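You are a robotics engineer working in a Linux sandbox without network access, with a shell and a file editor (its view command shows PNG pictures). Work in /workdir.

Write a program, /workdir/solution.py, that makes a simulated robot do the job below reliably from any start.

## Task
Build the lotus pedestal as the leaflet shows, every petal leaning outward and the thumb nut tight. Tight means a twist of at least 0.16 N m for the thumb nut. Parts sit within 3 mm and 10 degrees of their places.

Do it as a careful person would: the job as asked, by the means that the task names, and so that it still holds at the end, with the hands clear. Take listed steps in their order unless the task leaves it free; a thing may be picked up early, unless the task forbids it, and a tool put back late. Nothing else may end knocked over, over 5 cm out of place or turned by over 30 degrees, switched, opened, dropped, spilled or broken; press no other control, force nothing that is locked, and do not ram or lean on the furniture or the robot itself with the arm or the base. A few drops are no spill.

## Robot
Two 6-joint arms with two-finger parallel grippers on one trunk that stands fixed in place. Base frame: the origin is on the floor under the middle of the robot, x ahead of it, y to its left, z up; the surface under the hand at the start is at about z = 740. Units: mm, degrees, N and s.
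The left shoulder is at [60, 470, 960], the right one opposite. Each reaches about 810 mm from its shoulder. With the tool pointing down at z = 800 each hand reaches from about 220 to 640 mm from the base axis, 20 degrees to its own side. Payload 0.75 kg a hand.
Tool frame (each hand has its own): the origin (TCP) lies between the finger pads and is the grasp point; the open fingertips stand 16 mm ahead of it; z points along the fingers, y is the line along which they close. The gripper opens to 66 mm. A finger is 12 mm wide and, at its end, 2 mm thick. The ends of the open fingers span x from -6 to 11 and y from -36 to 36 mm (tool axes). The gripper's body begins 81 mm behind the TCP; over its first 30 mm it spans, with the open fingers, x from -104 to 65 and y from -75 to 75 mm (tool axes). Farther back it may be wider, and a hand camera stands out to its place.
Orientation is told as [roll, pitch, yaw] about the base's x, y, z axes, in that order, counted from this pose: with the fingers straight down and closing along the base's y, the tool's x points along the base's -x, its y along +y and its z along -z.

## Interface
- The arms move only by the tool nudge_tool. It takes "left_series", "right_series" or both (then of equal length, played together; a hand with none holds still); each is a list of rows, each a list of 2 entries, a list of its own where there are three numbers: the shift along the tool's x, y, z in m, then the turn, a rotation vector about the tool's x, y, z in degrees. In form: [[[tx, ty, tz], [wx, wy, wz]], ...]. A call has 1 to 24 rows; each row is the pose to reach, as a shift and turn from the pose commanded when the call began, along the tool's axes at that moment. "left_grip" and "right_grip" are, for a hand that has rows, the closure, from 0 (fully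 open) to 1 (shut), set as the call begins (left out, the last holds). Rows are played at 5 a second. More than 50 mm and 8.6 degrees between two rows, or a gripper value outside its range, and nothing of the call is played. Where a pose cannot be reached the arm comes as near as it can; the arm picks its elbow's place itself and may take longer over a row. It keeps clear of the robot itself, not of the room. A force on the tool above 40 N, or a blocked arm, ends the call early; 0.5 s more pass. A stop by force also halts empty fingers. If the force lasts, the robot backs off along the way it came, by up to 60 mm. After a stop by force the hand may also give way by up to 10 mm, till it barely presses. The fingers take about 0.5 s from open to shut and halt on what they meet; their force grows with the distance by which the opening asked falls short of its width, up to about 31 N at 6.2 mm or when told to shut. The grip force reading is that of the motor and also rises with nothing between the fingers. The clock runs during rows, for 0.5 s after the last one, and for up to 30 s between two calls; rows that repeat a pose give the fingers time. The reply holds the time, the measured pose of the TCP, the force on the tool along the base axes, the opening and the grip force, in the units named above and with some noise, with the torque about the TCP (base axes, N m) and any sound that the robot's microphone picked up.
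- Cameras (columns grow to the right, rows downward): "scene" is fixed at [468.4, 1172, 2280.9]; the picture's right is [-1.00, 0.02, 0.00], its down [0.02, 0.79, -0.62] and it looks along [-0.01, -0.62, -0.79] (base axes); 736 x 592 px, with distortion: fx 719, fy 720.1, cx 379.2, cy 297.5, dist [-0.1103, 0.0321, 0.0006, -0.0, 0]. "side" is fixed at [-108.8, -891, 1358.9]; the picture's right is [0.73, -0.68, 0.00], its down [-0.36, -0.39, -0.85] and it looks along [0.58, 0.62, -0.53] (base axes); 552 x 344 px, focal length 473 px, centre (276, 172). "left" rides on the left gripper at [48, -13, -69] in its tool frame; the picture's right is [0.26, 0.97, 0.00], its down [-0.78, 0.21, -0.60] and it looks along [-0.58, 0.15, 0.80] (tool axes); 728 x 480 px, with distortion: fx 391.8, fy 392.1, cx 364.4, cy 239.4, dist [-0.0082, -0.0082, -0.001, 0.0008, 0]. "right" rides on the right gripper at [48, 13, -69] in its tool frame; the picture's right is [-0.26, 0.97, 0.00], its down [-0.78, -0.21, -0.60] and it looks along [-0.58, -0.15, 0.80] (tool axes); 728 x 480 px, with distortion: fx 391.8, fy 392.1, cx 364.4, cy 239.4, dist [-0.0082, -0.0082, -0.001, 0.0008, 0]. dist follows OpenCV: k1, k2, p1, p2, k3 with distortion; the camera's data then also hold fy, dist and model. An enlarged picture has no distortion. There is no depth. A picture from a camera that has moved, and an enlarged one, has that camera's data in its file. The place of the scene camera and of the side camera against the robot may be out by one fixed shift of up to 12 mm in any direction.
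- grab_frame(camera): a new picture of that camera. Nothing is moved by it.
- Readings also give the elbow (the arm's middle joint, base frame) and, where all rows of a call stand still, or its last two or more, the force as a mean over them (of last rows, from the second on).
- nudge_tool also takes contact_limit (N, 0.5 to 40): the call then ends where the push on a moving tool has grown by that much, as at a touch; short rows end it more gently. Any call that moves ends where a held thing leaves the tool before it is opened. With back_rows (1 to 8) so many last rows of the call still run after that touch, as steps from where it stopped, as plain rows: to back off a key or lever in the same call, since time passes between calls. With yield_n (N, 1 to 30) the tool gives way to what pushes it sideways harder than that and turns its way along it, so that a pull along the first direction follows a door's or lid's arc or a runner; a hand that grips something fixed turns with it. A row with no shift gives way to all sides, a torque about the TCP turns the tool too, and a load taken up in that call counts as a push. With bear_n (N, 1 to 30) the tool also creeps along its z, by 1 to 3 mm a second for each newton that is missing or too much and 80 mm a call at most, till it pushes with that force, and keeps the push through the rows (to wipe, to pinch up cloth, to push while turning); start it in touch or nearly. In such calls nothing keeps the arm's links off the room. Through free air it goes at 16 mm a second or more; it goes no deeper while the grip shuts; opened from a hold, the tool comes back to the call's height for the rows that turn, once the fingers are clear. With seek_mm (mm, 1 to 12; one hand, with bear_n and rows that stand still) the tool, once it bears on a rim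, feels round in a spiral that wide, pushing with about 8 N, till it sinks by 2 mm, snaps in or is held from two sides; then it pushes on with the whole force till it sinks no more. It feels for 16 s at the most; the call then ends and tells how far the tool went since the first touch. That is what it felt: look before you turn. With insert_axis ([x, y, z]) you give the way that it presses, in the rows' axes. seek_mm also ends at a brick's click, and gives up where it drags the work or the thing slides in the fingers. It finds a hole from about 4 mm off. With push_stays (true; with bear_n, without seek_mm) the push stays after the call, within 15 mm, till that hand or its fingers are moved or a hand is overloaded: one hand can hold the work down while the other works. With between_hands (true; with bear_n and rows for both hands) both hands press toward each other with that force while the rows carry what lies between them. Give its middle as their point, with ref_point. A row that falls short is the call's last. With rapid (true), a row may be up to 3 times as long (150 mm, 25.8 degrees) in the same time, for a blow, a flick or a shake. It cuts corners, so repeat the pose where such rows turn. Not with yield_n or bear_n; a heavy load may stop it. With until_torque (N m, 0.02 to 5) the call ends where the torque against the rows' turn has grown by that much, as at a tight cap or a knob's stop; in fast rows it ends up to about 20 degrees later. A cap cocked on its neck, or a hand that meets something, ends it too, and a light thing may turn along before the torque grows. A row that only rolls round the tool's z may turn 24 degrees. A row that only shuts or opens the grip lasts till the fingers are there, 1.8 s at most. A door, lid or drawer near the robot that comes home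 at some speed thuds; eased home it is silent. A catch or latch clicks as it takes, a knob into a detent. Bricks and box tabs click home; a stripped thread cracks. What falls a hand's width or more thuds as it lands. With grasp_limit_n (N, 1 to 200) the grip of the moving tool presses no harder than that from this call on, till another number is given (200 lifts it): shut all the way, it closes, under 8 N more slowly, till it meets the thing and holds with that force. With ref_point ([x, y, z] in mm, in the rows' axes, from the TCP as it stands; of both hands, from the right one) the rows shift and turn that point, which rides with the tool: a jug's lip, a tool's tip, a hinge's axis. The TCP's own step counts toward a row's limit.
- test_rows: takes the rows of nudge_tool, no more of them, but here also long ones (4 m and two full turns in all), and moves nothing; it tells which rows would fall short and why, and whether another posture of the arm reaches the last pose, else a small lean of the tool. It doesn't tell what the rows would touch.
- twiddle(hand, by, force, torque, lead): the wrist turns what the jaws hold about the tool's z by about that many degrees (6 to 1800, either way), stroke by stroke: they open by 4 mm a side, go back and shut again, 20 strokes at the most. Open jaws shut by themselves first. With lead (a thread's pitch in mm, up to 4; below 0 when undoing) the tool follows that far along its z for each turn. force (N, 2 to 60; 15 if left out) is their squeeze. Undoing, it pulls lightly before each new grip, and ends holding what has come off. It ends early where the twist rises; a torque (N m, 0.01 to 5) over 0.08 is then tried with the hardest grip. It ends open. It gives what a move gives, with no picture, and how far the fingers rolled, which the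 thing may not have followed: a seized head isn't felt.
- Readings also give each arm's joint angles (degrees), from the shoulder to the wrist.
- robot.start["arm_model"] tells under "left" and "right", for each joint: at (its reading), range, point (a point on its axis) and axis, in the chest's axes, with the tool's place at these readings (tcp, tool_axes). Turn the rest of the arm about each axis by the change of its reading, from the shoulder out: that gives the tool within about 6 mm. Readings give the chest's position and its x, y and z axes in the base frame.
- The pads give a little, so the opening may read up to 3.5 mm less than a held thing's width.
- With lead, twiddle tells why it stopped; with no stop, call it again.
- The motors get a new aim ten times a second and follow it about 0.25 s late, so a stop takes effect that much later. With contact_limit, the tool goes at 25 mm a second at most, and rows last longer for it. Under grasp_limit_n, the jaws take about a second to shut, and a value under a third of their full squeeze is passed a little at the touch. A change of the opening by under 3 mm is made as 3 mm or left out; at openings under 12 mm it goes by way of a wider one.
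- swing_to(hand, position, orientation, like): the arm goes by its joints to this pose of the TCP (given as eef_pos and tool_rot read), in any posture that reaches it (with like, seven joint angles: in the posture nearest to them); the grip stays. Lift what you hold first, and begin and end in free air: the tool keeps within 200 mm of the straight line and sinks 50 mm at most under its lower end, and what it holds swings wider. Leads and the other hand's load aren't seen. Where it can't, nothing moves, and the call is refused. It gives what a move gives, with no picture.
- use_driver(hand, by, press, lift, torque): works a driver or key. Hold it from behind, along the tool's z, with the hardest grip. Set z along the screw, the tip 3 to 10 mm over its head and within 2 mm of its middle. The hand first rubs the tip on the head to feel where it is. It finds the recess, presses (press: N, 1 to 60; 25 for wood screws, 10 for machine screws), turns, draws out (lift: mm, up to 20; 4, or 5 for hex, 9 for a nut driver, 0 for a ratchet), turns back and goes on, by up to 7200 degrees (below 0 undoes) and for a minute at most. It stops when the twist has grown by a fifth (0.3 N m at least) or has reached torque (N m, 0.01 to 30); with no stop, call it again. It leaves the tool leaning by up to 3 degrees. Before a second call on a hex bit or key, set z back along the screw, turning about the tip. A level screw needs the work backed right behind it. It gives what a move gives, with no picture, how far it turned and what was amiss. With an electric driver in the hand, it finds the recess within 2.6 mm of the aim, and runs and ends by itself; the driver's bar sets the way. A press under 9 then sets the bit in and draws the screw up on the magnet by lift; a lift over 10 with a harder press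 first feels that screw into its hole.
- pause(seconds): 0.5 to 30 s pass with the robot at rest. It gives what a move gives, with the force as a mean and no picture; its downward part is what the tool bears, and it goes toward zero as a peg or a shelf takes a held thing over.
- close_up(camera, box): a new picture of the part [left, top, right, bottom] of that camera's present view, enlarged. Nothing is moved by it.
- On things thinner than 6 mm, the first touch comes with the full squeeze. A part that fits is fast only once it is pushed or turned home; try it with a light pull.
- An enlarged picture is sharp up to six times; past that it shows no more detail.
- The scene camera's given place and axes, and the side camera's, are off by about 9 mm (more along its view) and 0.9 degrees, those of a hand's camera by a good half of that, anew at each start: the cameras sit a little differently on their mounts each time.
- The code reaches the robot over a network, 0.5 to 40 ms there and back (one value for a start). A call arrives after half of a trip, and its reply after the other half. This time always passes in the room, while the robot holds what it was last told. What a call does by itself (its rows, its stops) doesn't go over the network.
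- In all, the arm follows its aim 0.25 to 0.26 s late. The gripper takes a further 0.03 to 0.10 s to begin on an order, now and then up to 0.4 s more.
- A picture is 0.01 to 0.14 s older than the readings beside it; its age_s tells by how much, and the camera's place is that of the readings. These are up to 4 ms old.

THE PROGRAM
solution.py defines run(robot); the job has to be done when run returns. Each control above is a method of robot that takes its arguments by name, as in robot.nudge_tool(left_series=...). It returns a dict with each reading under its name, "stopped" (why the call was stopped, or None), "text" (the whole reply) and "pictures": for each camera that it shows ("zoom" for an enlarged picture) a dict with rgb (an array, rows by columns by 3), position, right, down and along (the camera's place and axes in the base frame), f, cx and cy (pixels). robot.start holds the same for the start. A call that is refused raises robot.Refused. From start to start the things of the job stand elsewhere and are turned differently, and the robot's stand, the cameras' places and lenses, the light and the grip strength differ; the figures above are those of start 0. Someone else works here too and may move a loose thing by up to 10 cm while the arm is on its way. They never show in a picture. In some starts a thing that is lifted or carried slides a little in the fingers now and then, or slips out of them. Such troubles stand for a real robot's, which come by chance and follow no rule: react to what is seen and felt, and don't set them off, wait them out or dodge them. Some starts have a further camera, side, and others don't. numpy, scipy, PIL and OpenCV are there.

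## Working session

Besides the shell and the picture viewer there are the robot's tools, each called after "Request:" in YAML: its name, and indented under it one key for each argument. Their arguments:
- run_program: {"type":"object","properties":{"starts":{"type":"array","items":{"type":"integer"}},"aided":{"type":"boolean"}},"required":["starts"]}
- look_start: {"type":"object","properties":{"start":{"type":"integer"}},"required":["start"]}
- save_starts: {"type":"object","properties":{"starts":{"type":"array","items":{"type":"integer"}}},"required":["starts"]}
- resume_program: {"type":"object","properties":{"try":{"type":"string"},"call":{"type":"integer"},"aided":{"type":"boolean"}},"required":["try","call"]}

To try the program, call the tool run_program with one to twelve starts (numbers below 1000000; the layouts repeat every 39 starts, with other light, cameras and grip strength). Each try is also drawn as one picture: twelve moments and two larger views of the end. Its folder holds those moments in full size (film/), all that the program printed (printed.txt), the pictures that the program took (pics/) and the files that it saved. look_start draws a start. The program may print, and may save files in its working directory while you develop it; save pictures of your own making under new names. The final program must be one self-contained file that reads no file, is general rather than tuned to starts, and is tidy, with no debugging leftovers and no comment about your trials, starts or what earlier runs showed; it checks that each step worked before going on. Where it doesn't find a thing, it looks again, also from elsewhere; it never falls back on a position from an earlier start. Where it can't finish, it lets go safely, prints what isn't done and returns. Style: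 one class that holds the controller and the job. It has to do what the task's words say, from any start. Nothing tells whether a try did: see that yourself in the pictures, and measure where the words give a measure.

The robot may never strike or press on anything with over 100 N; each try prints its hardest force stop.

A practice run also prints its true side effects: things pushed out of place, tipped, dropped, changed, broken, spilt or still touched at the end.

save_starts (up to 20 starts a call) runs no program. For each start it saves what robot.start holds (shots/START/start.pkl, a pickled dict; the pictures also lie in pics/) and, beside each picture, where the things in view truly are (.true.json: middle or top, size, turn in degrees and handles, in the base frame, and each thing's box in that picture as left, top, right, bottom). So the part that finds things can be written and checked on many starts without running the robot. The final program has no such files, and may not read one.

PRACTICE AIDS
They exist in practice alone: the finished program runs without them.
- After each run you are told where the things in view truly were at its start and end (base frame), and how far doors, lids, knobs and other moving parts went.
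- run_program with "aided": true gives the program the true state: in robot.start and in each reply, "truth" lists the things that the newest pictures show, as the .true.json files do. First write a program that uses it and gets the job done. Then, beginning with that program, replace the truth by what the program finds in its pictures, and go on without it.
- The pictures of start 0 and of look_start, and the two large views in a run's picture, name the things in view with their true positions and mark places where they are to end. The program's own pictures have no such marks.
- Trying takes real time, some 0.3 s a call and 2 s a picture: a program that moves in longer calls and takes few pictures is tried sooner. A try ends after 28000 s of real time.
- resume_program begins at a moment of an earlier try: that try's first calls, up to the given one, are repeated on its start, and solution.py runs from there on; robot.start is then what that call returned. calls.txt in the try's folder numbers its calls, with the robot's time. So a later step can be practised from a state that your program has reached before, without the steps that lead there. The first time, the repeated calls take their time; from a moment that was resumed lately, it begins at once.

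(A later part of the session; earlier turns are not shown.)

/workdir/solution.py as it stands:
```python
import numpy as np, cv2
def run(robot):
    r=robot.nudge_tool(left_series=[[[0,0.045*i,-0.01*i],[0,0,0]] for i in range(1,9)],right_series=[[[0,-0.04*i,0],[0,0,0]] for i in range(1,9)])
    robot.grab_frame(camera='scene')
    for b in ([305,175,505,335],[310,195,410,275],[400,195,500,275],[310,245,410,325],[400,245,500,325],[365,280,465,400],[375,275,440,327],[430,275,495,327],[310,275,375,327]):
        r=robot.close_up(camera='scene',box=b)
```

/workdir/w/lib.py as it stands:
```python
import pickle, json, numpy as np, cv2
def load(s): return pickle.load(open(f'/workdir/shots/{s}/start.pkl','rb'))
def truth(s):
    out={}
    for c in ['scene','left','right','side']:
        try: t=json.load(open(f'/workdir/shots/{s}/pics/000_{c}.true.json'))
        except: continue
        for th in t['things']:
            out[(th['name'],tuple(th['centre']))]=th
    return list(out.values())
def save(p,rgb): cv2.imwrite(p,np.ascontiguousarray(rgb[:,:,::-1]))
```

View /workdir/w/a.png

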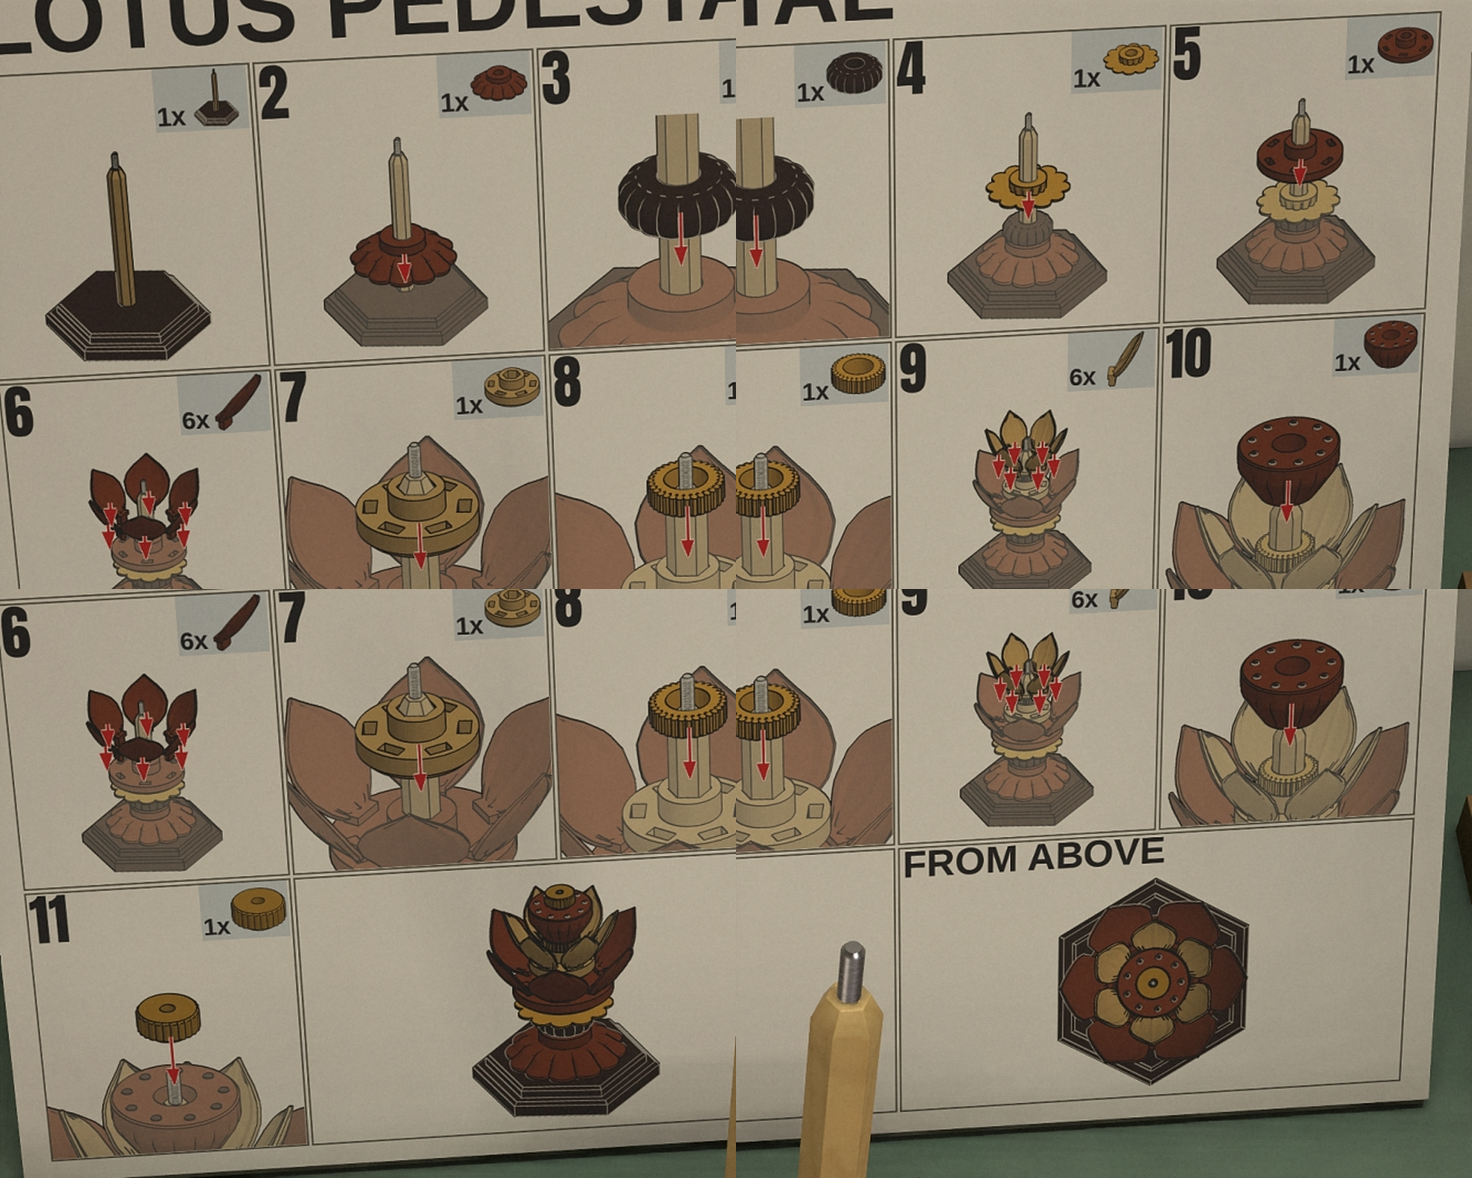

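View /workdir/w/b.png

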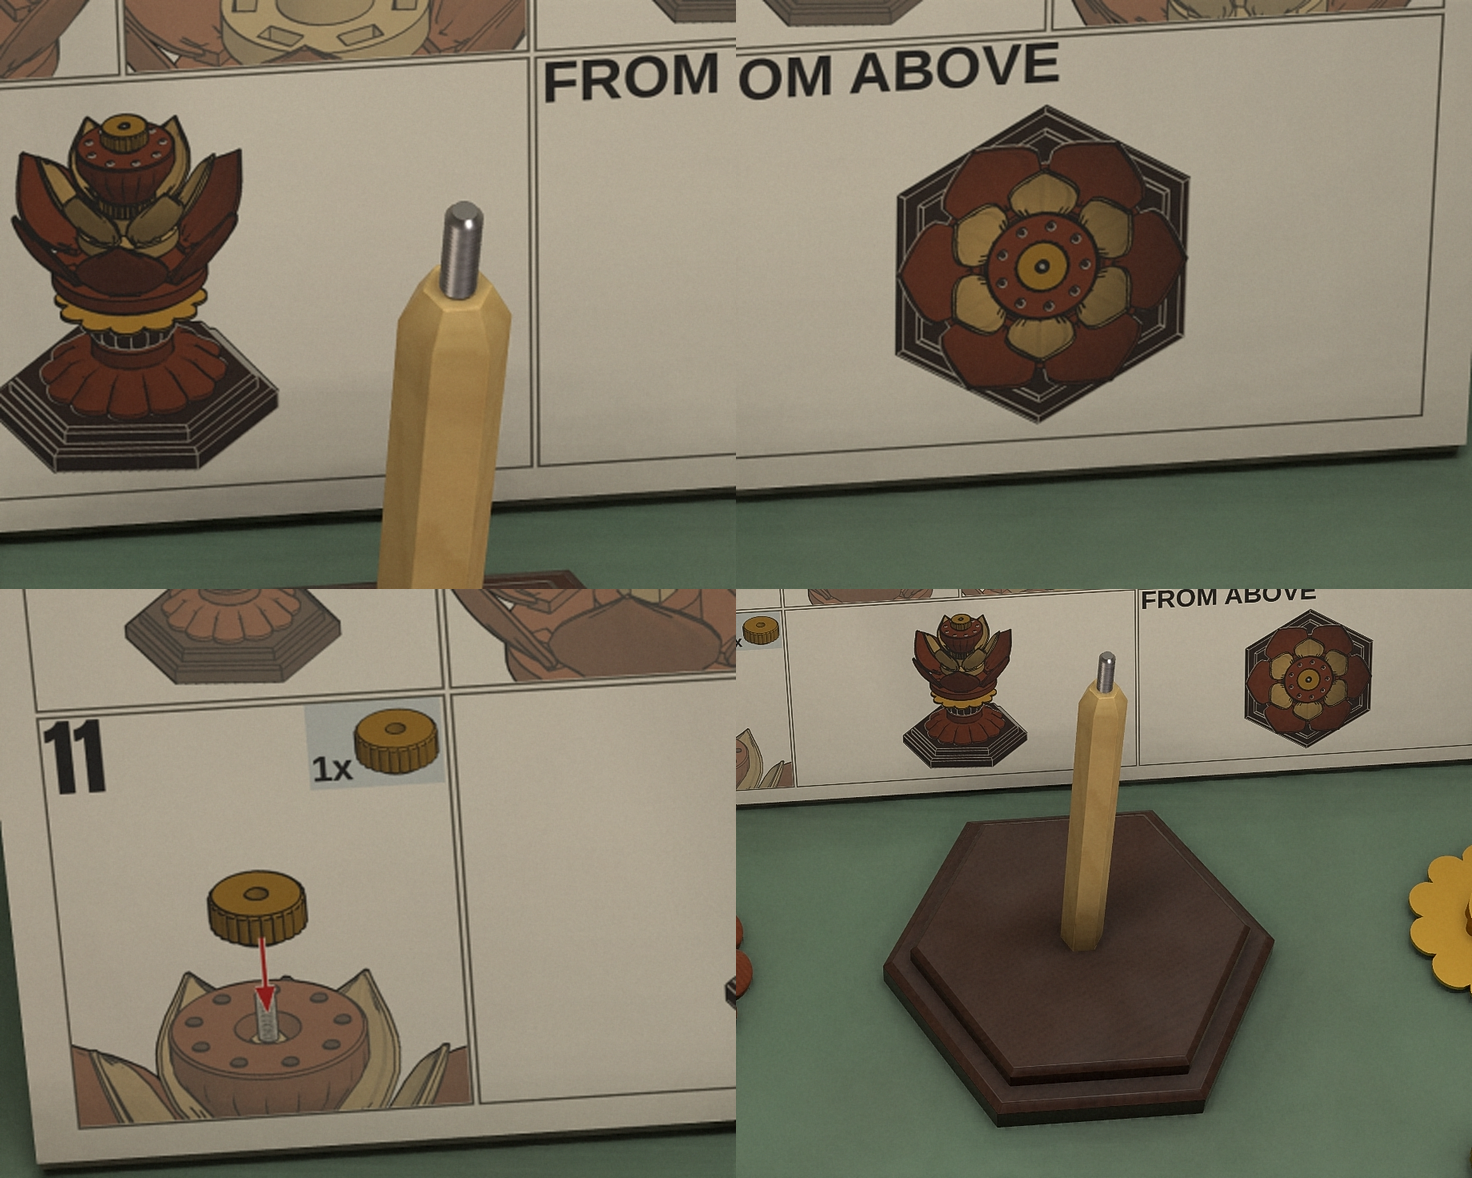

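```bash
cd /workdir; cat > w/base0.py <<'E'
import numpy as np, cv2, time, pickle, os
from scipy.spatial.transform import Rotation as Rot
R0=np.diag([-1.,1,-1])
def rpy2R(r): return Rot.from_euler('xyz',r,degrees=True).as_matrix()@R0
def R2rpy(R): return Rot.from_matrix(R@R0.T).as_euler('xyz',degrees=True)
def unit(v): v=np.asarray(v,float); return v/np.linalg.norm(v)
def rv(v): return Rot.from_rotvec(np.radians(v)).as_matrix()
def tv(R): return np.degrees(Rot.from_matrix(R).as_rotvec())
CAM={'left':(np.array([48,-13,-69.]),np.array([[0.26,0.97,0],[-0.78,0.21,-0.6],[-0.58,0.15,0.8]]).T),
     'right':(np.array([48,13,-69.]),np.array([[-0.26,0.97,0],[-0.78,-0.21,-0.6],[-0.58,-0.15,0.8]]).T)}
class B:
    def __init__(s,robot):
        s.r=robot; s.st=dict(robot.start); s.log=[]; s.n=0
    def up(s,r):
        s.n+=1
        s.st.update({k:v for k,v in r.items() if k!='pictures'}); s.log.append({k:v for k,v in r.items() if k not in('pictures',)}); return r
    def pose(s,h): return np.array(s.st[h+'_eef_pos']),rpy2R(s.st[h+'_tool_rot'])
    def move(s,h,p,R,step=40,grip=None,**kw):
        p0,Rc=s.pose(h)
        d=Rc.T@(np.asarray(p,float)-p0); w=tv(Rc.T@R)
        n=int(max(1,np.ceil(np.linalg.norm(d)/step),np.ceil(np.linalg.norm(w)/8)))
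        if n>24:
            s.move(h,p0+Rc@d/2,Rc@rv(w/2),step,grip,**kw); return s.move(h,p,R,step,grip,**kw)
        rows=[[list(map(float,d*i/n/1000)),list(map(float,w*i/n))] for i in range(1,n+1)]
        a={h+'_series':rows}
        if grip is not None: a[h+'_grip']=grip
        return s.up(s.r.nudge_tool(**a,**kw))
    def go(s,h,p,R,it=2,**kw):
        for i in range(it): r=s.move(h,p,R,**kw)
        return r
    def grip(s,h,c,**kw): return s.up(s.r.nudge_tool(**{h+'_series':[[[0,0,0],[0,0,0]]]*3,h+'_grip':c},**kw))
    def pic(s,c):
        r=s.up(s.r.grab_frame(camera=c)); return r['pictures'][c]
    def zoom(s,c,box):
        r=s.up(s.r.close_up(camera=c,box=[int(v) for v in box])); return r['pictures']['zoom']
    def proj(s,p,X):
        d=np.asarray(X,float)-p['position']; z=d@p['along']
        return np.array([p['cx']+p['f']*(d@p['right'])/z,p['cy']+p['f']*(d@p['down'])/z]),z
    def zoomat(s,c,p,X,size):
        u,z=s.proj(p,X); H,W=p['rgb'].shape[:2]
        hh=max(size/2*p['f']/z,H/12); hw=hh*W/H
        u[0]=np.clip(u[0],hw,W-hw);u[1]=np.clip(u[1],hh,H-hh)
        return s.zoom(c,[u[0]-hw,u[1]-hh,u[0]+hw,u[1]+hh])
E
cat w/base0.py > solution.py; cat >> solution.py <<'E'
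def run(robot):
    t0=time.time()
    print(os.getcwd(), os.cpu_count())
    b=B(robot)
    T={}
    for t in robot.start['truth']['things'] if isinstance(robot.start['truth'],dict) else robot.start['truth']: print(t)
    # left camera looks straight down at things
    def look(h,X,dist,yaw=0,pitch=-37,px=(364,110)):
        R=rpy2R([0,pitch,yaw]); c,Rc=CAM[h]
        ray=R@Rc@unit([(px[0]-364)/392,(px[1]-240)/392,1])
        p=np.asarray(X,float)-ray*dist-R@c
        b.go(h,p,R); print('look',X,p.round(),b.pose(h)[0],b.st[h+'_tool_rot'],round(time.time()-t0))
        return b.pic(h)
    for X,sz in (([453,531,746],100),([434,403,760],80),([343,214,760],140),([298,335,760],80)):
        p=look('left',X,190,pitch=-10)
        b.zoomat('left',p,X,sz)
    for X,sz in (([406,-495,746],100),([308,-304,760],120),([415,-241,746],80),([552,-485,760],80)):
        p=look('right',X,190,pitch=-10)
        b.zoomat('right',p,X,sz)
    b.go('right',[400,-300,950],rpy2R([0,0,0]))
    b.go('left',[400,300,950],rpy2R([0,0,0]))
    ps=robot.start['pictures']['scene']
    b.zoomat('scene',ps,[400,-300,1030],330)
    pickle.dump(b.log,open('log.pkl','wb'))
    print(time.time()-t0)
E
```

```text
(no output)
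```

Request:
run_program:
  starts: [11]
  aided: true

```text
start 11: the program ran to its end; ended at 26 s after 37 calls; force stops 0; side effects: none; picture: runs/005_start11/film.png
truly, at the start (base frame, mm): pedestal base middle [397.0, 9.0, 844.0], turned -58.0 degrees; petal skirt middle [343.0, 214.0, 755.0], turned 67.0 degrees; ribbed bead middle [298.0, 335.0, 751.0], turned -87.0 degrees; flower plate middle [410.0, -160.0, 748.0], turned -90.0 degrees; wide petal ring middle [308.0, -304.0, 754.0], turned -96.0 degrees; narrow petal ring middle [434.0, 403.0, 753.0], turned -18.0 degrees; stamen collar middle [415.0, -241.0, 746.0], turned -163.0 degrees; seed pod middle [552.0, -485.0, 757.0], turned -162.0 degrees; large petal middle [524.0, 436.0, 781.0], turned 180.0 degrees; large petal middle [453.0, 531.0, 746.0], turned -124.0 degrees; large petal middle [281.0, 428.0, 746.0], turned -180.0 degrees; large petal middle [629.0, 509.0, 746.0], turned 171.0 degrees; large petal middle [664.0, 342.0, 746.0], turned -49.0 degrees; large petal middle [594.0, 274.0, 781.0], turned 180.0 degrees; small petal middle [295.0, -159.0, 746.0], turned -1.0 degrees; small petal middle [406.0, -495.0, 746.0], turned -131.0 degrees
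truly, at the end (base frame, mm): pedestal base middle [397.0, 9.0, 844.0], turned -58.0 degrees; petal skirt middle [343.0, 214.0, 755.0], turned 67.0 degrees; ribbed bead middle [298.0, 335.0, 751.0], turned -87.0 degrees; flower plate middle [410.0, -160.0, 748.0], turned -90.0 degrees; wide petal ring middle [308.0, -304.0, 754.0], turned -96.0 degrees; narrow petal ring middle [434.0, 403.0, 753.0], turned -18.0 degrees; stamen collar middle [415.0, -241.0, 746.0], turned -163.0 degrees; seed pod middle [552.0, -485.0, 757.0], turned -162.0 degrees; large petal middle [524.0, 436.0, 781.0], turned 180.0 degrees; large petal middle [453.0, 531.0, 746.0], turned -124.0 degrees; large petal middle [281.0, 428.0, 746.0], turned -180.0 degrees; large petal middle [629.0, 509.0, 746.0], turned 171.0 degrees; large petal middle [664.0, 342.0, 746.0], turned -49.0 degrees; large petal middle [594.0, 274.0, 781.0], turned 180.0 degrees; small petal middle [295.0, -159.0, 746.0], turned -1.0 degrees; small petal middle [406.0, -495.0, 746.0], turned -131.0 degrees
centre': [410.0, -160.0, 748.0], 'size': [90.0, 90.0, 17.0], 'yaw': -90.0, 'tilt': 0, 'foot_top_z': [740.0, 757.0]}
{'name': 'wide petal ring', 'centre': [308.0, -304.0, 754.0], 'size': [92.0, 92.0, 28.0], 'yaw': -96.0, 'tilt': 0, 'foot_top_z': [740.0, 768.0]}
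{'name': 'narrow petal ring', 'centre': [434.0, 403.0, 753.0], 'size': [60.0, 60.0, 26.0], 'yaw': -18.0, 'tilt': 0, 'foot_top_z': [740.0, 766.0]}
{'name': 'stamen collar', 'centre': [415.0, -241.0, 746.0], 'size': [34.0, 34.0, 12.0], 'yaw': -163.0, 'tilt': 0, 'foot_top_z': [740.0, 752.0]}
{'name': 'seed pod', 'centre': [552.0, -485.0, 757.0], 'size': [58.0, 58.0, 33.0], 'yaw': -162.0, 'tilt': 0, 'foot_top_z': [740.0, 773.0]}
{'name': 'large petal', 'centre': [524.0, 436.0, 781.0], 'size': [43.0, 55.0, 68.0], 'yaw': 180.0, 'tilt': 5, 'foot_top_z': [745.0, 816.0]}
{'name': 'large petal', 'centre': [453.0, 531.0, 746.0], 'size': [43.0, 55.0, 68.0], 'yaw': -124.0, 'tilt': 56, 'foot_top_z': [710.0, 783.0]}
{'name': 'large petal', 'centre': [281.0, 428.0, 746.0], 'size': [43.0, 55.0, 68.0], 'yaw': -180.0, 'tilt': 56, 'foot_top_z': [710.0, 783.0]}
{'name': 'large petal', 'centre': [629.0, 509.0, 746.0], 'size': [43.0, 55.0, 68.0], 'yaw': 171.0, 'tilt': 56, 'foot_top_z': [710.0, 783.0]}
{'name': 'large petal', 'centre': [664.0, 342.0, 746.0], 'size': [43.0, 55.0, 68.0], 'yaw': -49.0, 'tilt': 56, 'foot_top_z': [710.0, 783.0]}
{'name': 'large petal', 'centre': [594.0, 274.0, 781.0], 'size': [43.0, 55.0, 68.0], 'yaw': 180.0, 'tilt': 5, 'foot_top_z': [745.0, 816.0]}
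{'name': 'small petal', 'centre': [295.0, -159.0, 746.0], 'size': [34.0, 36.0, 60.0], 'yaw': -1.0, 'tilt': 60, 'foot_top_z': [716.0, 775.0]}
{'name': 'small petal', 'centre': [406.0, -495.0, 746.0], 'size': [34.0, 36.0, 60.0], 'yaw': -131.0, 'tilt': 60, 'foot_top_z': [716.0, 775.0]}
look [453, 531, 746] [424. 530. 854.] [424.1 529.9 853.7] [-0.4, -10.3, 0.0] 3
look [434, 403, 760] [405. 402. 868.] [406.7 400.2 869.1] [0.4, -9.8, -0.4] 7
look [343, 214, 760] [314. 213. 868.] [312.6 212.3 867.4] [0.6, -10.2, -0.4] 10
look [298, 335, 760] [269. 334. 868.] [269.8 333.3 867.8] [-0.6, -10.2, 0.1] 14
look [406, -495, 746] [ 377. -494.  854.] [ 375.8 -493.5  852.5] [0.2, -9.9, 0.1] 19
look [308, -304, 760] [ 279. -303.  868.] [ 277.4 -302.9  865.2] [-0.8, -9.4, 0.2] 24
look [415, -241, 746] [ 386. -240.  854.] [ 386.7 -237.7  854.3] [-0.1, -9.9, 0.0] 27
look [552, -485, 760] [ 523. -484.  868.] [ 523.6 -484.6  867.4] [0.4, -10.0, -0.3] 31
38.403467893600464
```

```bash
cd /workdir; ls runs/005*/ runs/005*/pics | tr '\n' ' '
```

```text
runs/005_start11/: calls.txt film film.png log.pkl pics printed.txt solution.py  runs/005_start11/pics: 000_left.json 000_left.png 000_right.json 000_right.png 000_scene.json 000_scene.png 000_side.json 000_side.png 003_left.json 003_left.png 004_zoom.json 004_zoom.png 008_left.json 008_left.png 009_zoom.json 009_zoom.png 012_left.json 012_left.png 013_zoom.json 013_zoom.png 017_left.json 017_left.png 018_zoom.json 018_zoom.png 021_right.json 021_right.png 022_zoom.json 022_zoom.png 026_right.json 026_right.png 027_zoom.json 027_zoom.png 030_right.json 030_right.png 031_zoom.json 031_zoom.png 035_right.json 035_right.png 036_zoom.json 036_zoom.png 041_zoom.json 041_zoom.png 
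```

```bash
cd /workdir; head -c 300 runs/005_start11/printed.txt; cat > w/mont.py <<'E'
import sys,cv2,numpy as np,glob
# mont.py out cols scale files...
out,cols,sc=sys.argv[1],int(sys.argv[2]),float(sys.argv[3]); fs=sys.argv[4:]
ims=[cv2.imread(f) for f in fs]
H=max(i.shape[0] for i in ims); W=max(i.shape[1] for i in ims)
T=[]
for f,i in zip(fs,ims):
    t=np.zeros((H,W,3),np.uint8); t[:i.shape[0],:i.shape[1]]=i
    t=cv2.resize(t,None,fx=sc,fy=sc,interpolation=cv2.INTER_AREA if sc<1 else cv2.INTER_CUBIC)
    cv2.putText(t,f.split('/')[-1][:-4],(3,14),0,0.5,(0,255,255),1); T.append(t)
while len(T)%cols: T.append(np.zeros_like(T[0]))
cv2.imwrite(out,np.vstack([np.hstack(T[i:i+cols]) for i in range(0,len(T),cols)]))
E
cd runs/005_start11/pics; python3 /workdir/w/mont.py /workdir/w/a.png 3 0.9 003_left.png *zoom.png 021_right.png 030_right.png
```

```text
/workdir/runs/005_start11 2
{'name': 'pedestal base', 'centre': [397.0, 9.0, 844.0], 'size': [149.0, 172.0, 209.0], 'yaw': -58.0, 'tilt': 0, 'foot_top_z': [740.0, 949.0]}
{'name': 'petal skirt', 'centre': [343.0, 214.0, 755.0], 'size': [112.0, 112.0, 30.0], 'yaw': 67.0, 'tilt': 0, 'foot_top_z': [740
```

View /workdir/w/a.png

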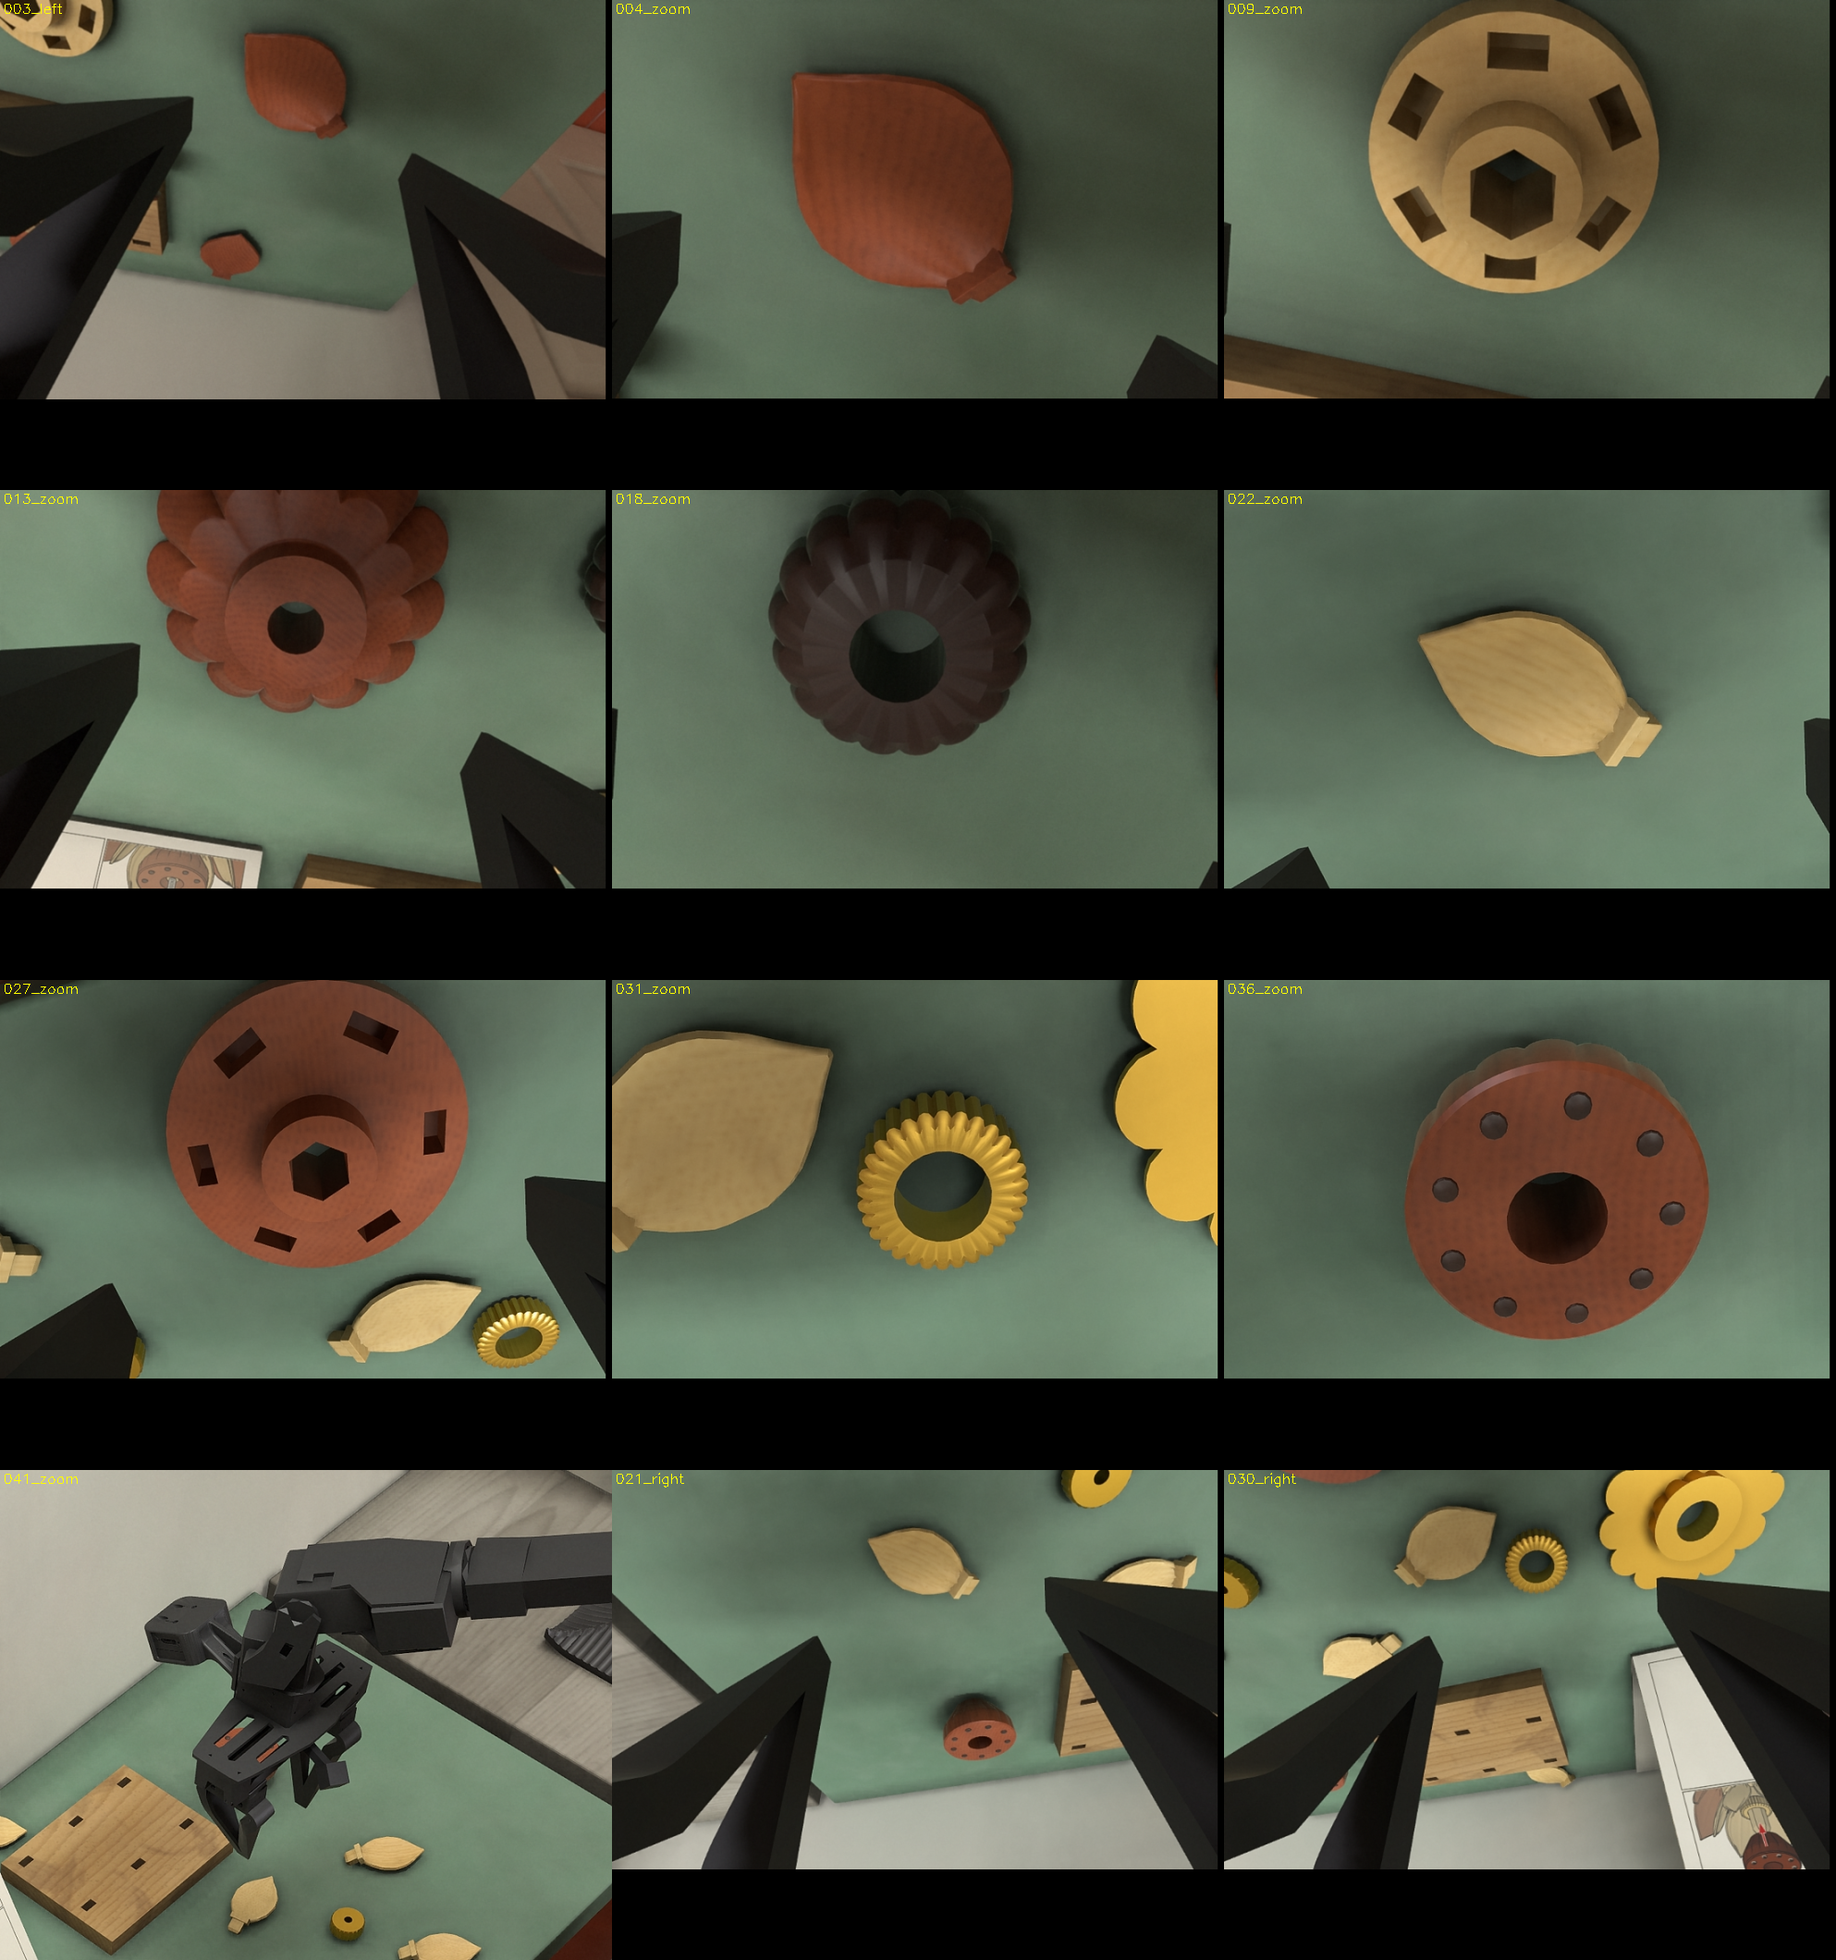

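```bash
cd /workdir; cat >> w/base0.py <<'E'
SG={'left':-1,'right':1}
LO=np.array([-175,-104,2,-175,-105,-175.]); HI=np.array([175,70,178,175,126,175.])
L1=np.hypot(300,60); A1=np.degrees(np.arctan2(60,300)); L2=300.; L3=199.7
def Rz(a): a=np.radians(a); c,s=np.cos(a),np.sin(a); return np.array([[c,-s,0],[s,c,0],[0,0,1.]])
def Ry(a): a=np.radians(a); c,s=np.cos(a),np.sin(a); return np.array([[c,0,s],[0,1,0],[-s,0,c]])
def Rx(a): a=np.radians(a); c,s=np.cos(a),np.sin(a); return np.array([[1,0,0],[0,c,-s],[0,s,c]])
def fk(h,q):
    s=SG[h]; S=np.array([60,-470*s,960.]); A=Rz(s*q[0])
    E=S+A@Ry(q[1]+A1)[:,2]*L1; F=A@Ry(q[1]+q[2]); W=E+F[:,2]*L2
    R=F@Rz(s*q[3])@Ry(q[4])@Rz(s*q[5]); return W+R[:,2]*L3,R
def ik(h,p,R,m=3):
    s=SG[h]; S=np.array([60,-470*s,960.]); W=np.asarray(p)-R[:,2]*L3-S
    az=np.degrees(np.arctan2(W[1],W[0])); r=np.hypot(W[0],W[1]); d=np.hypot(r,W[2])
    c=(d*d-L1*L1-L2*L2)/(2*L1*L2)
    if abs(c)>0.995: return []
    b=np.arccos(c); a=np.arctan2(r,W[2])-np.arctan2(L2*np.sin(b),L1+L2*np.cos(b))
    q2=np.degrees(a)-A1; q4=np.degrees(b)+A1
    M=(Rz(az)@Ry(q2+q4)).T@R; out=[]
    for sg in (1,-1):
        q6=sg*np.degrees(np.arccos(np.clip(M[2,2],-1,1)))
        q5=np.degrees(np.arctan2(sg*M[1,2],sg*M[0,2])); q7=np.degrees(np.arctan2(sg*M[2,1],-sg*M[2,0]))
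        q=np.array([s*az,q2,q4,s*q5,q6,s*q7])
        if (q>LO+m).all() and (q<HI-m).all(): out.append(q)
    return out
def q6(st,h): q=st[h+'_joint angles']; return np.array(q[:2]+q[3:])
def swing(s,h,p,R):
    qs=ik(h,p,R); q0=q6(s.st,h)
    q=min(qs,key=lambda q:np.abs(q-q0).sum())
    return s.up(s.r.swing_to(hand=h,position=[float(v) for v in p],orientation=[float(v) for v in R2rpy(R)],like=[float(v) for v in np.insert(q,2,0)]))
B.swing=swing
def viewpose(h,X,d,dist,q0,px=(364,110)):
    """tool pose whose camera sees X along direction d"""
    c,Rc=CAM[h]; ray=unit(Rc@unit([(px[0]-364)/392,(px[1]-240)/392,1])); d=unit(d)
    Ra=Rot.align_vectors([d],[ray])[0].as_matrix(); best=None
    for a in range(0,360,10):
        R=rv(d*a)@Ra; p=np.asarray(X,float)-d*dist-R@c
        low=min((p+R@np.array(v))[2] for v in ([0,36,16],[0,-36,16],[-104,75,-81],[-104,-75,-81],[65,75,-81],[65,-75,-81],[-104,0,-160]))
        if low<800: continue
        for q in ik(h,p,R,8):
            cost=np.abs(q-q0).sum()+ (200 if abs(q[4])<15 else 0)
            if best is None or cost<best[0]: best=(cost,p,R,q)
    return best
E
cat > w/t.py <<'E'
exec(open('/workdir/w/base0.py').read())
from lib import *
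for s in range(0,39,6):
    d=load(s)
    for h in SG:
        p,R=fk(h,q6(d,h)); print(p-d[h+'_eef_pos'],tv(R.T@rpy2R(d[h+'_tool_rot'])).round(2),(ik(h,p,R)[0]-q6(d,h)).round(3))
for d in ([0,1,0],[0,1,-0.5],[0.3,1,-1]):
    print(viewpose('right',[380,150,1000],d,260,np.array([25,12,87,0,82,25])))
E
cd w; python3 t.py
```

```text
[ 0.40435107 -0.39818152 -0.25485325] [-0.04 -0.06  0.  ] [ 0.  0.  0. -0. -0.  0.]
[ 0.33102375 -0.13727626  0.112764  ] [-0.   -0.03  0.1 ] [ 0. -0.  0.  0.  0.  0.]
[ 0.85364626 -0.27968797  0.06439158] [0.03 0.01 0.  ] [ 0. -0.  0. -0. -0.  0.]
[ 0.34551969  0.22548749 -0.22026852] [ 0.   -0.05 -0.  ] [ 0.  0.  0. -0. -0.  0.]
[ 0.48484807  0.13608279 -0.00186268] [ 0.06 -0.02  0.  ] [ 0.  0.  0.  0. -0.  0.]
[ 0.26225729  0.15164605 -0.09312143] [ 0.06 -0.11 -0.  ] [ 0.  0.  0. -0.  0.  0.]
[ 0.16397152 -0.35212191  0.01933497] [-0.05 -0.09  0.  ] [ 0. -0.  0.  0.  0.  0.]
[ 0.40967745  0.23950471 -0.5183099 ] [-0.03 -0.03 -0.  ] [ 0.  0.  0. -0. -0.  0.]
[ 0.36177203 -0.40471242  0.21026309] [-0.04 -0.02  0.  ] [ 0.  0. -0.  0.  0.  0.]
[ 0.28795468 -0.0320092  -0.17958496] [-0.05 -0.04 -0.1 ] [0. 0. 0. 0. 0. 0.]
[ 0.34021317 -0.31909109 -0.13922628] [-0.01 -0.08  0.  ] [ 0.  0. -0. -0.  0.  0.]
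[ 0.48097246  0.02006829 -0.34457069] [ 0.04 -0.14 -0.  ] [ 0.  0. -0.  0.  0.  0.]
[ 0.51951076 -0.52704076 -0.15404051] [ 0.   -0.05  0.  ] [ 0. -0.  0.  0.  0.  0.]
[ 0.29843616 -0.01142894 -0.07361816] [-0.01 -0.05  0.01] [ 0.  0.  0. -0.  0. -0.]
(np.float64(199.75852552498225), array([404.29031766, -28.85862142, 992.25034519]), array([[-0.95216853,  0.03774304, -0.30323351],
       [-0.3053105 , -0.07635186,  0.94918696],
       [ 0.01267276,  0.99636633,  0.08422319]]), array([ 31.8585951 ,  39.18407352,  87.49417972, 102.42954591,
        81.66615091, -37.45828218]))
(np.float64(128.97551283371178), array([ 394.2831172 ,  -19.42132264, 1061.09739057]), array([[-0.74005837,  0.6462947 , -0.18605584],
       [-0.0050858 ,  0.27125957,  0.9624928 ],
       [ 0.67252342,  0.71324709, -0.19746099]]), array([34.82208654, 23.31589717, 88.44549076, 87.68411386, 63.78134974,
       24.51072575]))
(np.float64(120.84446515754827), array([ 367.82379588,   22.30791495, 1127.22796315]), array([[-0.95791633, -0.264803  , -0.11079564],
       [-0.264803  ,  0.6662195 ,  0.6971592 ],
       [-0.11079564,  0.6971592 , -0.70830316]]), array([46.93996246, 27.45773151, 49.0220818 , 35.18116921, 75.16052   ,
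       28.44820377]))
```

```bash
cd /workdir; cat w/base0.py > solution.py; cat >> solution.py <<'E'
def run(robot):
    t0=time.time()
    b=B(robot)
    b.go('right',[330,-250,1080],rpy2R([0,0,0]),it=1)
    b.go('left',[453,531,990],rpy2R([0,0,56]),it=1)
    R=rpy2R([0,0,56])
    b.go('left',[453,531,790],R,it=2)
    b.pic('left')
    r=b.move('left',[453,531,745],R,step=5,contact_limit=4)
    print(r['text'])
    p,_=b.pose('left')
    b.move('left',p+[0,0,1],R)
    r=b.grip('left',1.0,grasp_limit_n=15); print(r['text'])
    b.pic('left')
    b.go('left',[453,531,1000],R,it=1)
    b.pic('left')
    X=np.array([380,230,1000.])
    b.go('left',X,rpy2R([0,0,0]))
    v=viewpose('right',X,[0,1,0],300,q6(b.st,'right'))
    b.swing('right',v[1],v[2])
    for yaw in (0,45,90,-45,-90,-140):
        b.go('left',X,rpy2R([0,0,yaw]),it=1)
        p=b.pic('right')
        b.zoomat('right',p,X,90)
    for rpy in ([-60,0,0],[-90,0,0],[-60,-30,-60],[-90,-90,-90]):
        try: b.swing('left',X,rpy2R(rpy))
        except Exception as e: print(rpy,e); continue
        p=b.pic('right')
        b.zoomat('right',p,X,90)
    print(b.st['left_width'])
    pickle.dump(b.log,open('log.pkl','wb'))
    print(time.time()-t0)
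E
```

```text
(no output)
```

Request:
run_program:
  starts: [11]
  aided: true

```text
start 11: the program crashed; ended at 16 s after 14 calls; force stops 0; side effects: lotus large is still touched; picture: runs/006_start11/film.png
truly, at the start (base frame, mm): pedestal base middle [397.0, 9.0, 844.0], turned -58.0 degrees; petal skirt middle [343.0, 214.0, 755.0], turned 67.0 degrees; ribbed bead middle [298.0, 335.0, 751.0], turned -87.0 degrees; flower plate middle [410.0, -160.0, 748.0], turned -90.0 degrees; wide petal ring middle [308.0, -304.0, 754.0], turned -96.0 degrees; narrow petal ring middle [434.0, 403.0, 753.0], turned -18.0 degrees; stamen collar middle [415.0, -241.0, 746.0], turned -163.0 degrees; seed pod middle [552.0, -485.0, 757.0], turned -162.0 degrees; large petal middle [524.0, 436.0, 781.0], turned 180.0 degrees; large petal middle [453.0, 531.0, 746.0], turned -124.0 degrees; large petal middle [281.0, 428.0, 746.0], turned -180.0 degrees; large petal middle [629.0, 509.0, 746.0], turned 171.0 degrees; large petal middle [664.0, 342.0, 746.0], turned -49.0 degrees; large petal middle [594.0, 274.0, 781.0], turned 180.0 degrees; small petal middle [295.0, -159.0, 746.0], turned -1.0 degrees; small petal middle [406.0, -495.0, 746.0], turned -131.0 degrees
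truly, at the end (base frame, mm): pedestal base middle [397.0, 9.0, 844.0], turned -58.0 degrees; petal skirt middle [343.0, 214.0, 755.0], turned 67.0 degrees; ribbed bead middle [298.0, 335.0, 751.0], turned -87.0 degrees; flower plate middle [410.0, -160.0, 748.0], turned -90.0 degrees; wide petal ring middle [308.0, -304.0, 754.0], turned -96.0 degrees; narrow petal ring middle [434.0, 403.0, 753.0], turned -18.0 degrees; stamen collar middle [415.0, -241.0, 746.0], turned -163.0 degrees; seed pod middle [552.0, -485.0, 757.0], turned -162.0 degrees; large petal middle [524.0, 436.0, 781.0], turned 180.0 degrees; large petal middle [383.0, 232.0, 990.0], turned 178.0 degrees; large petal middle [281.0, 428.0, 746.0], turned -180.0 degrees; large petal middle [629.0, 509.0, 746.0], turned 171.0 degrees; large petal middle [664.0, 342.0, 746.0], turned -49.0 degrees; large petal middle [594.0, 274.0, 781.0], turned 180.0 degrees; small petal middle [295.0, -159.0, 746.0], turned -1.0 degrees; small petal middle [406.0, -495.0, 746.0], turned -131.0 degrees
, -0.1]
left_width: 65.5
left_grip_force: 0.1
left_joint angles: [-8.8, 30.8, 0.0, 109.4, -0.4, 39.6, 47.1]
left_elbow: [262.0, 501.2, 1187.0]
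right_eef_pos: [330.7, -245.0, 1076.0]
right_tool_rot: [-0.3, 0.4, -0.2]
right_ft_force: [-1.0, -0.5, -0.2]
right_moment: [0.01, -0.04, -0.01]
right_width: 66.0
right_grip_force: 0.0
right_joint angles: [39.7, -1.0, 0.0, 88.2, 0.1, 93.4, 39.8]
right_elbow: [102.0, -435.1, 1261.1]
left joints allow a turn about the tool's z of: [220.0, -120.0]
chest position: [-0.2, -0.1, 959.9]
chest axes: [[1.0, 0.0, 0.0002], [0.0, 1.0, 0.0002], [-0.0002, -0.0002, 1.0]]
stopped in row 9 (left hand): the force on the tool changed by as much as was asked; the commanded pose now lies on the row's line, as far along as the tool got
time_s: 11.4
left_eef_pos: [451.6, 530.5, 757.5]
left_tool_rot: [0.1, 0.4, 56.1]
left_ft_force: [-0.2, 0.3, 0.8]
left_mean force: [-0.9, -0.51, -0.28]
left_moment: [0.06, 0.05, -0.05]
left_width: 53.3
left_grip_force: 12.5
left_joint angles: [-8.9, 30.8, 0.0, 109.3, 0.4, 40.3, 46.9]
left_elbow: [262.0, 502.1, 1187.1]
right_eef_pos: [330.7, -245.0, 1076.1]
right_tool_rot: [-0.3, 0.4, -0.2]
right_ft_force: [-1.2, -0.1, 0.1]
right_mean force: [-0.36, -0.36, -0.51]
right_moment: [0.0, -0.03, -0.02]
right_width: 66.0
right_grip_force: 0.1
right_joint angles: [39.7, -1.0, 0.0, 88.2, 0.1, 93.4, 39.8]
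right_elbow: [102.0, -435.1, 1261.1]
left joints allow a turn about the tool's z of: [220.0, -120.0]
chest position: [-0.0, -0.0, 959.9]
chest axes: [[1.0, 0.0, 0.0], [0.0, 1.0, 0.0], [0.0, 0.0, 1.0]]
Traceback (most recent call last):
  File "solution.py", line 105, in run
    b.swing('right',v[1],v[2])
    ~~~~~~~^^^^^^^^^^^^^^^^^^^
  File "solution.py", line 72, in swing
    return s.up(s.r.swing_to(hand=h,position=[float(v) for v in p],orientation=[float(v) for v in R2rpy(R)],like=[float(v) for v in np.insert(q,2,0)]))
                ~~~~~~~~~~~~^^^^^^^^^^^^^^^^^^^^^^^^^^^^^^^^^^^^^^^^^^^^^^^^^^^^^^^^^^^^^^^^^^^^^^^^^^^^^^^^^^^^^^^^^^^^^^^^^^^^^^^^^^^^^^^^^^^^^^^^^^
Refused: it found no way there; nothing moved
```

```bash
cd /workdir/runs/006*/pics;  python3 /workdir/w/mont.py /workdir/w/a.png 4 0.65 $(ls *_left.png *_right.png | grep -v 000);  python3 /workdir/w/mont.py /workdir/w/b.png 3 0.85 *zoom.png
```

```text
[ WARN:0@0.006] global loadsave.cpp:275 findDecoder imread_('*zoom.png'): can't open/read file: check file path/integrity
Traceback (most recent call last):
  File "/workdir/w/mont.py", line 5, in <module>
    H=max(i.shape[0] for i in ims); W=max(i.shape[1] for i in ims)
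  File "/workdir/w/mont.py", line 5, in <genexpr>
    H=max(i.shape[0] for i in ims); W=max(i.shape[1] for i in ims)
          ^^^^^^^
AttributeError: 'NoneType' object has no attribute 'shape'
```

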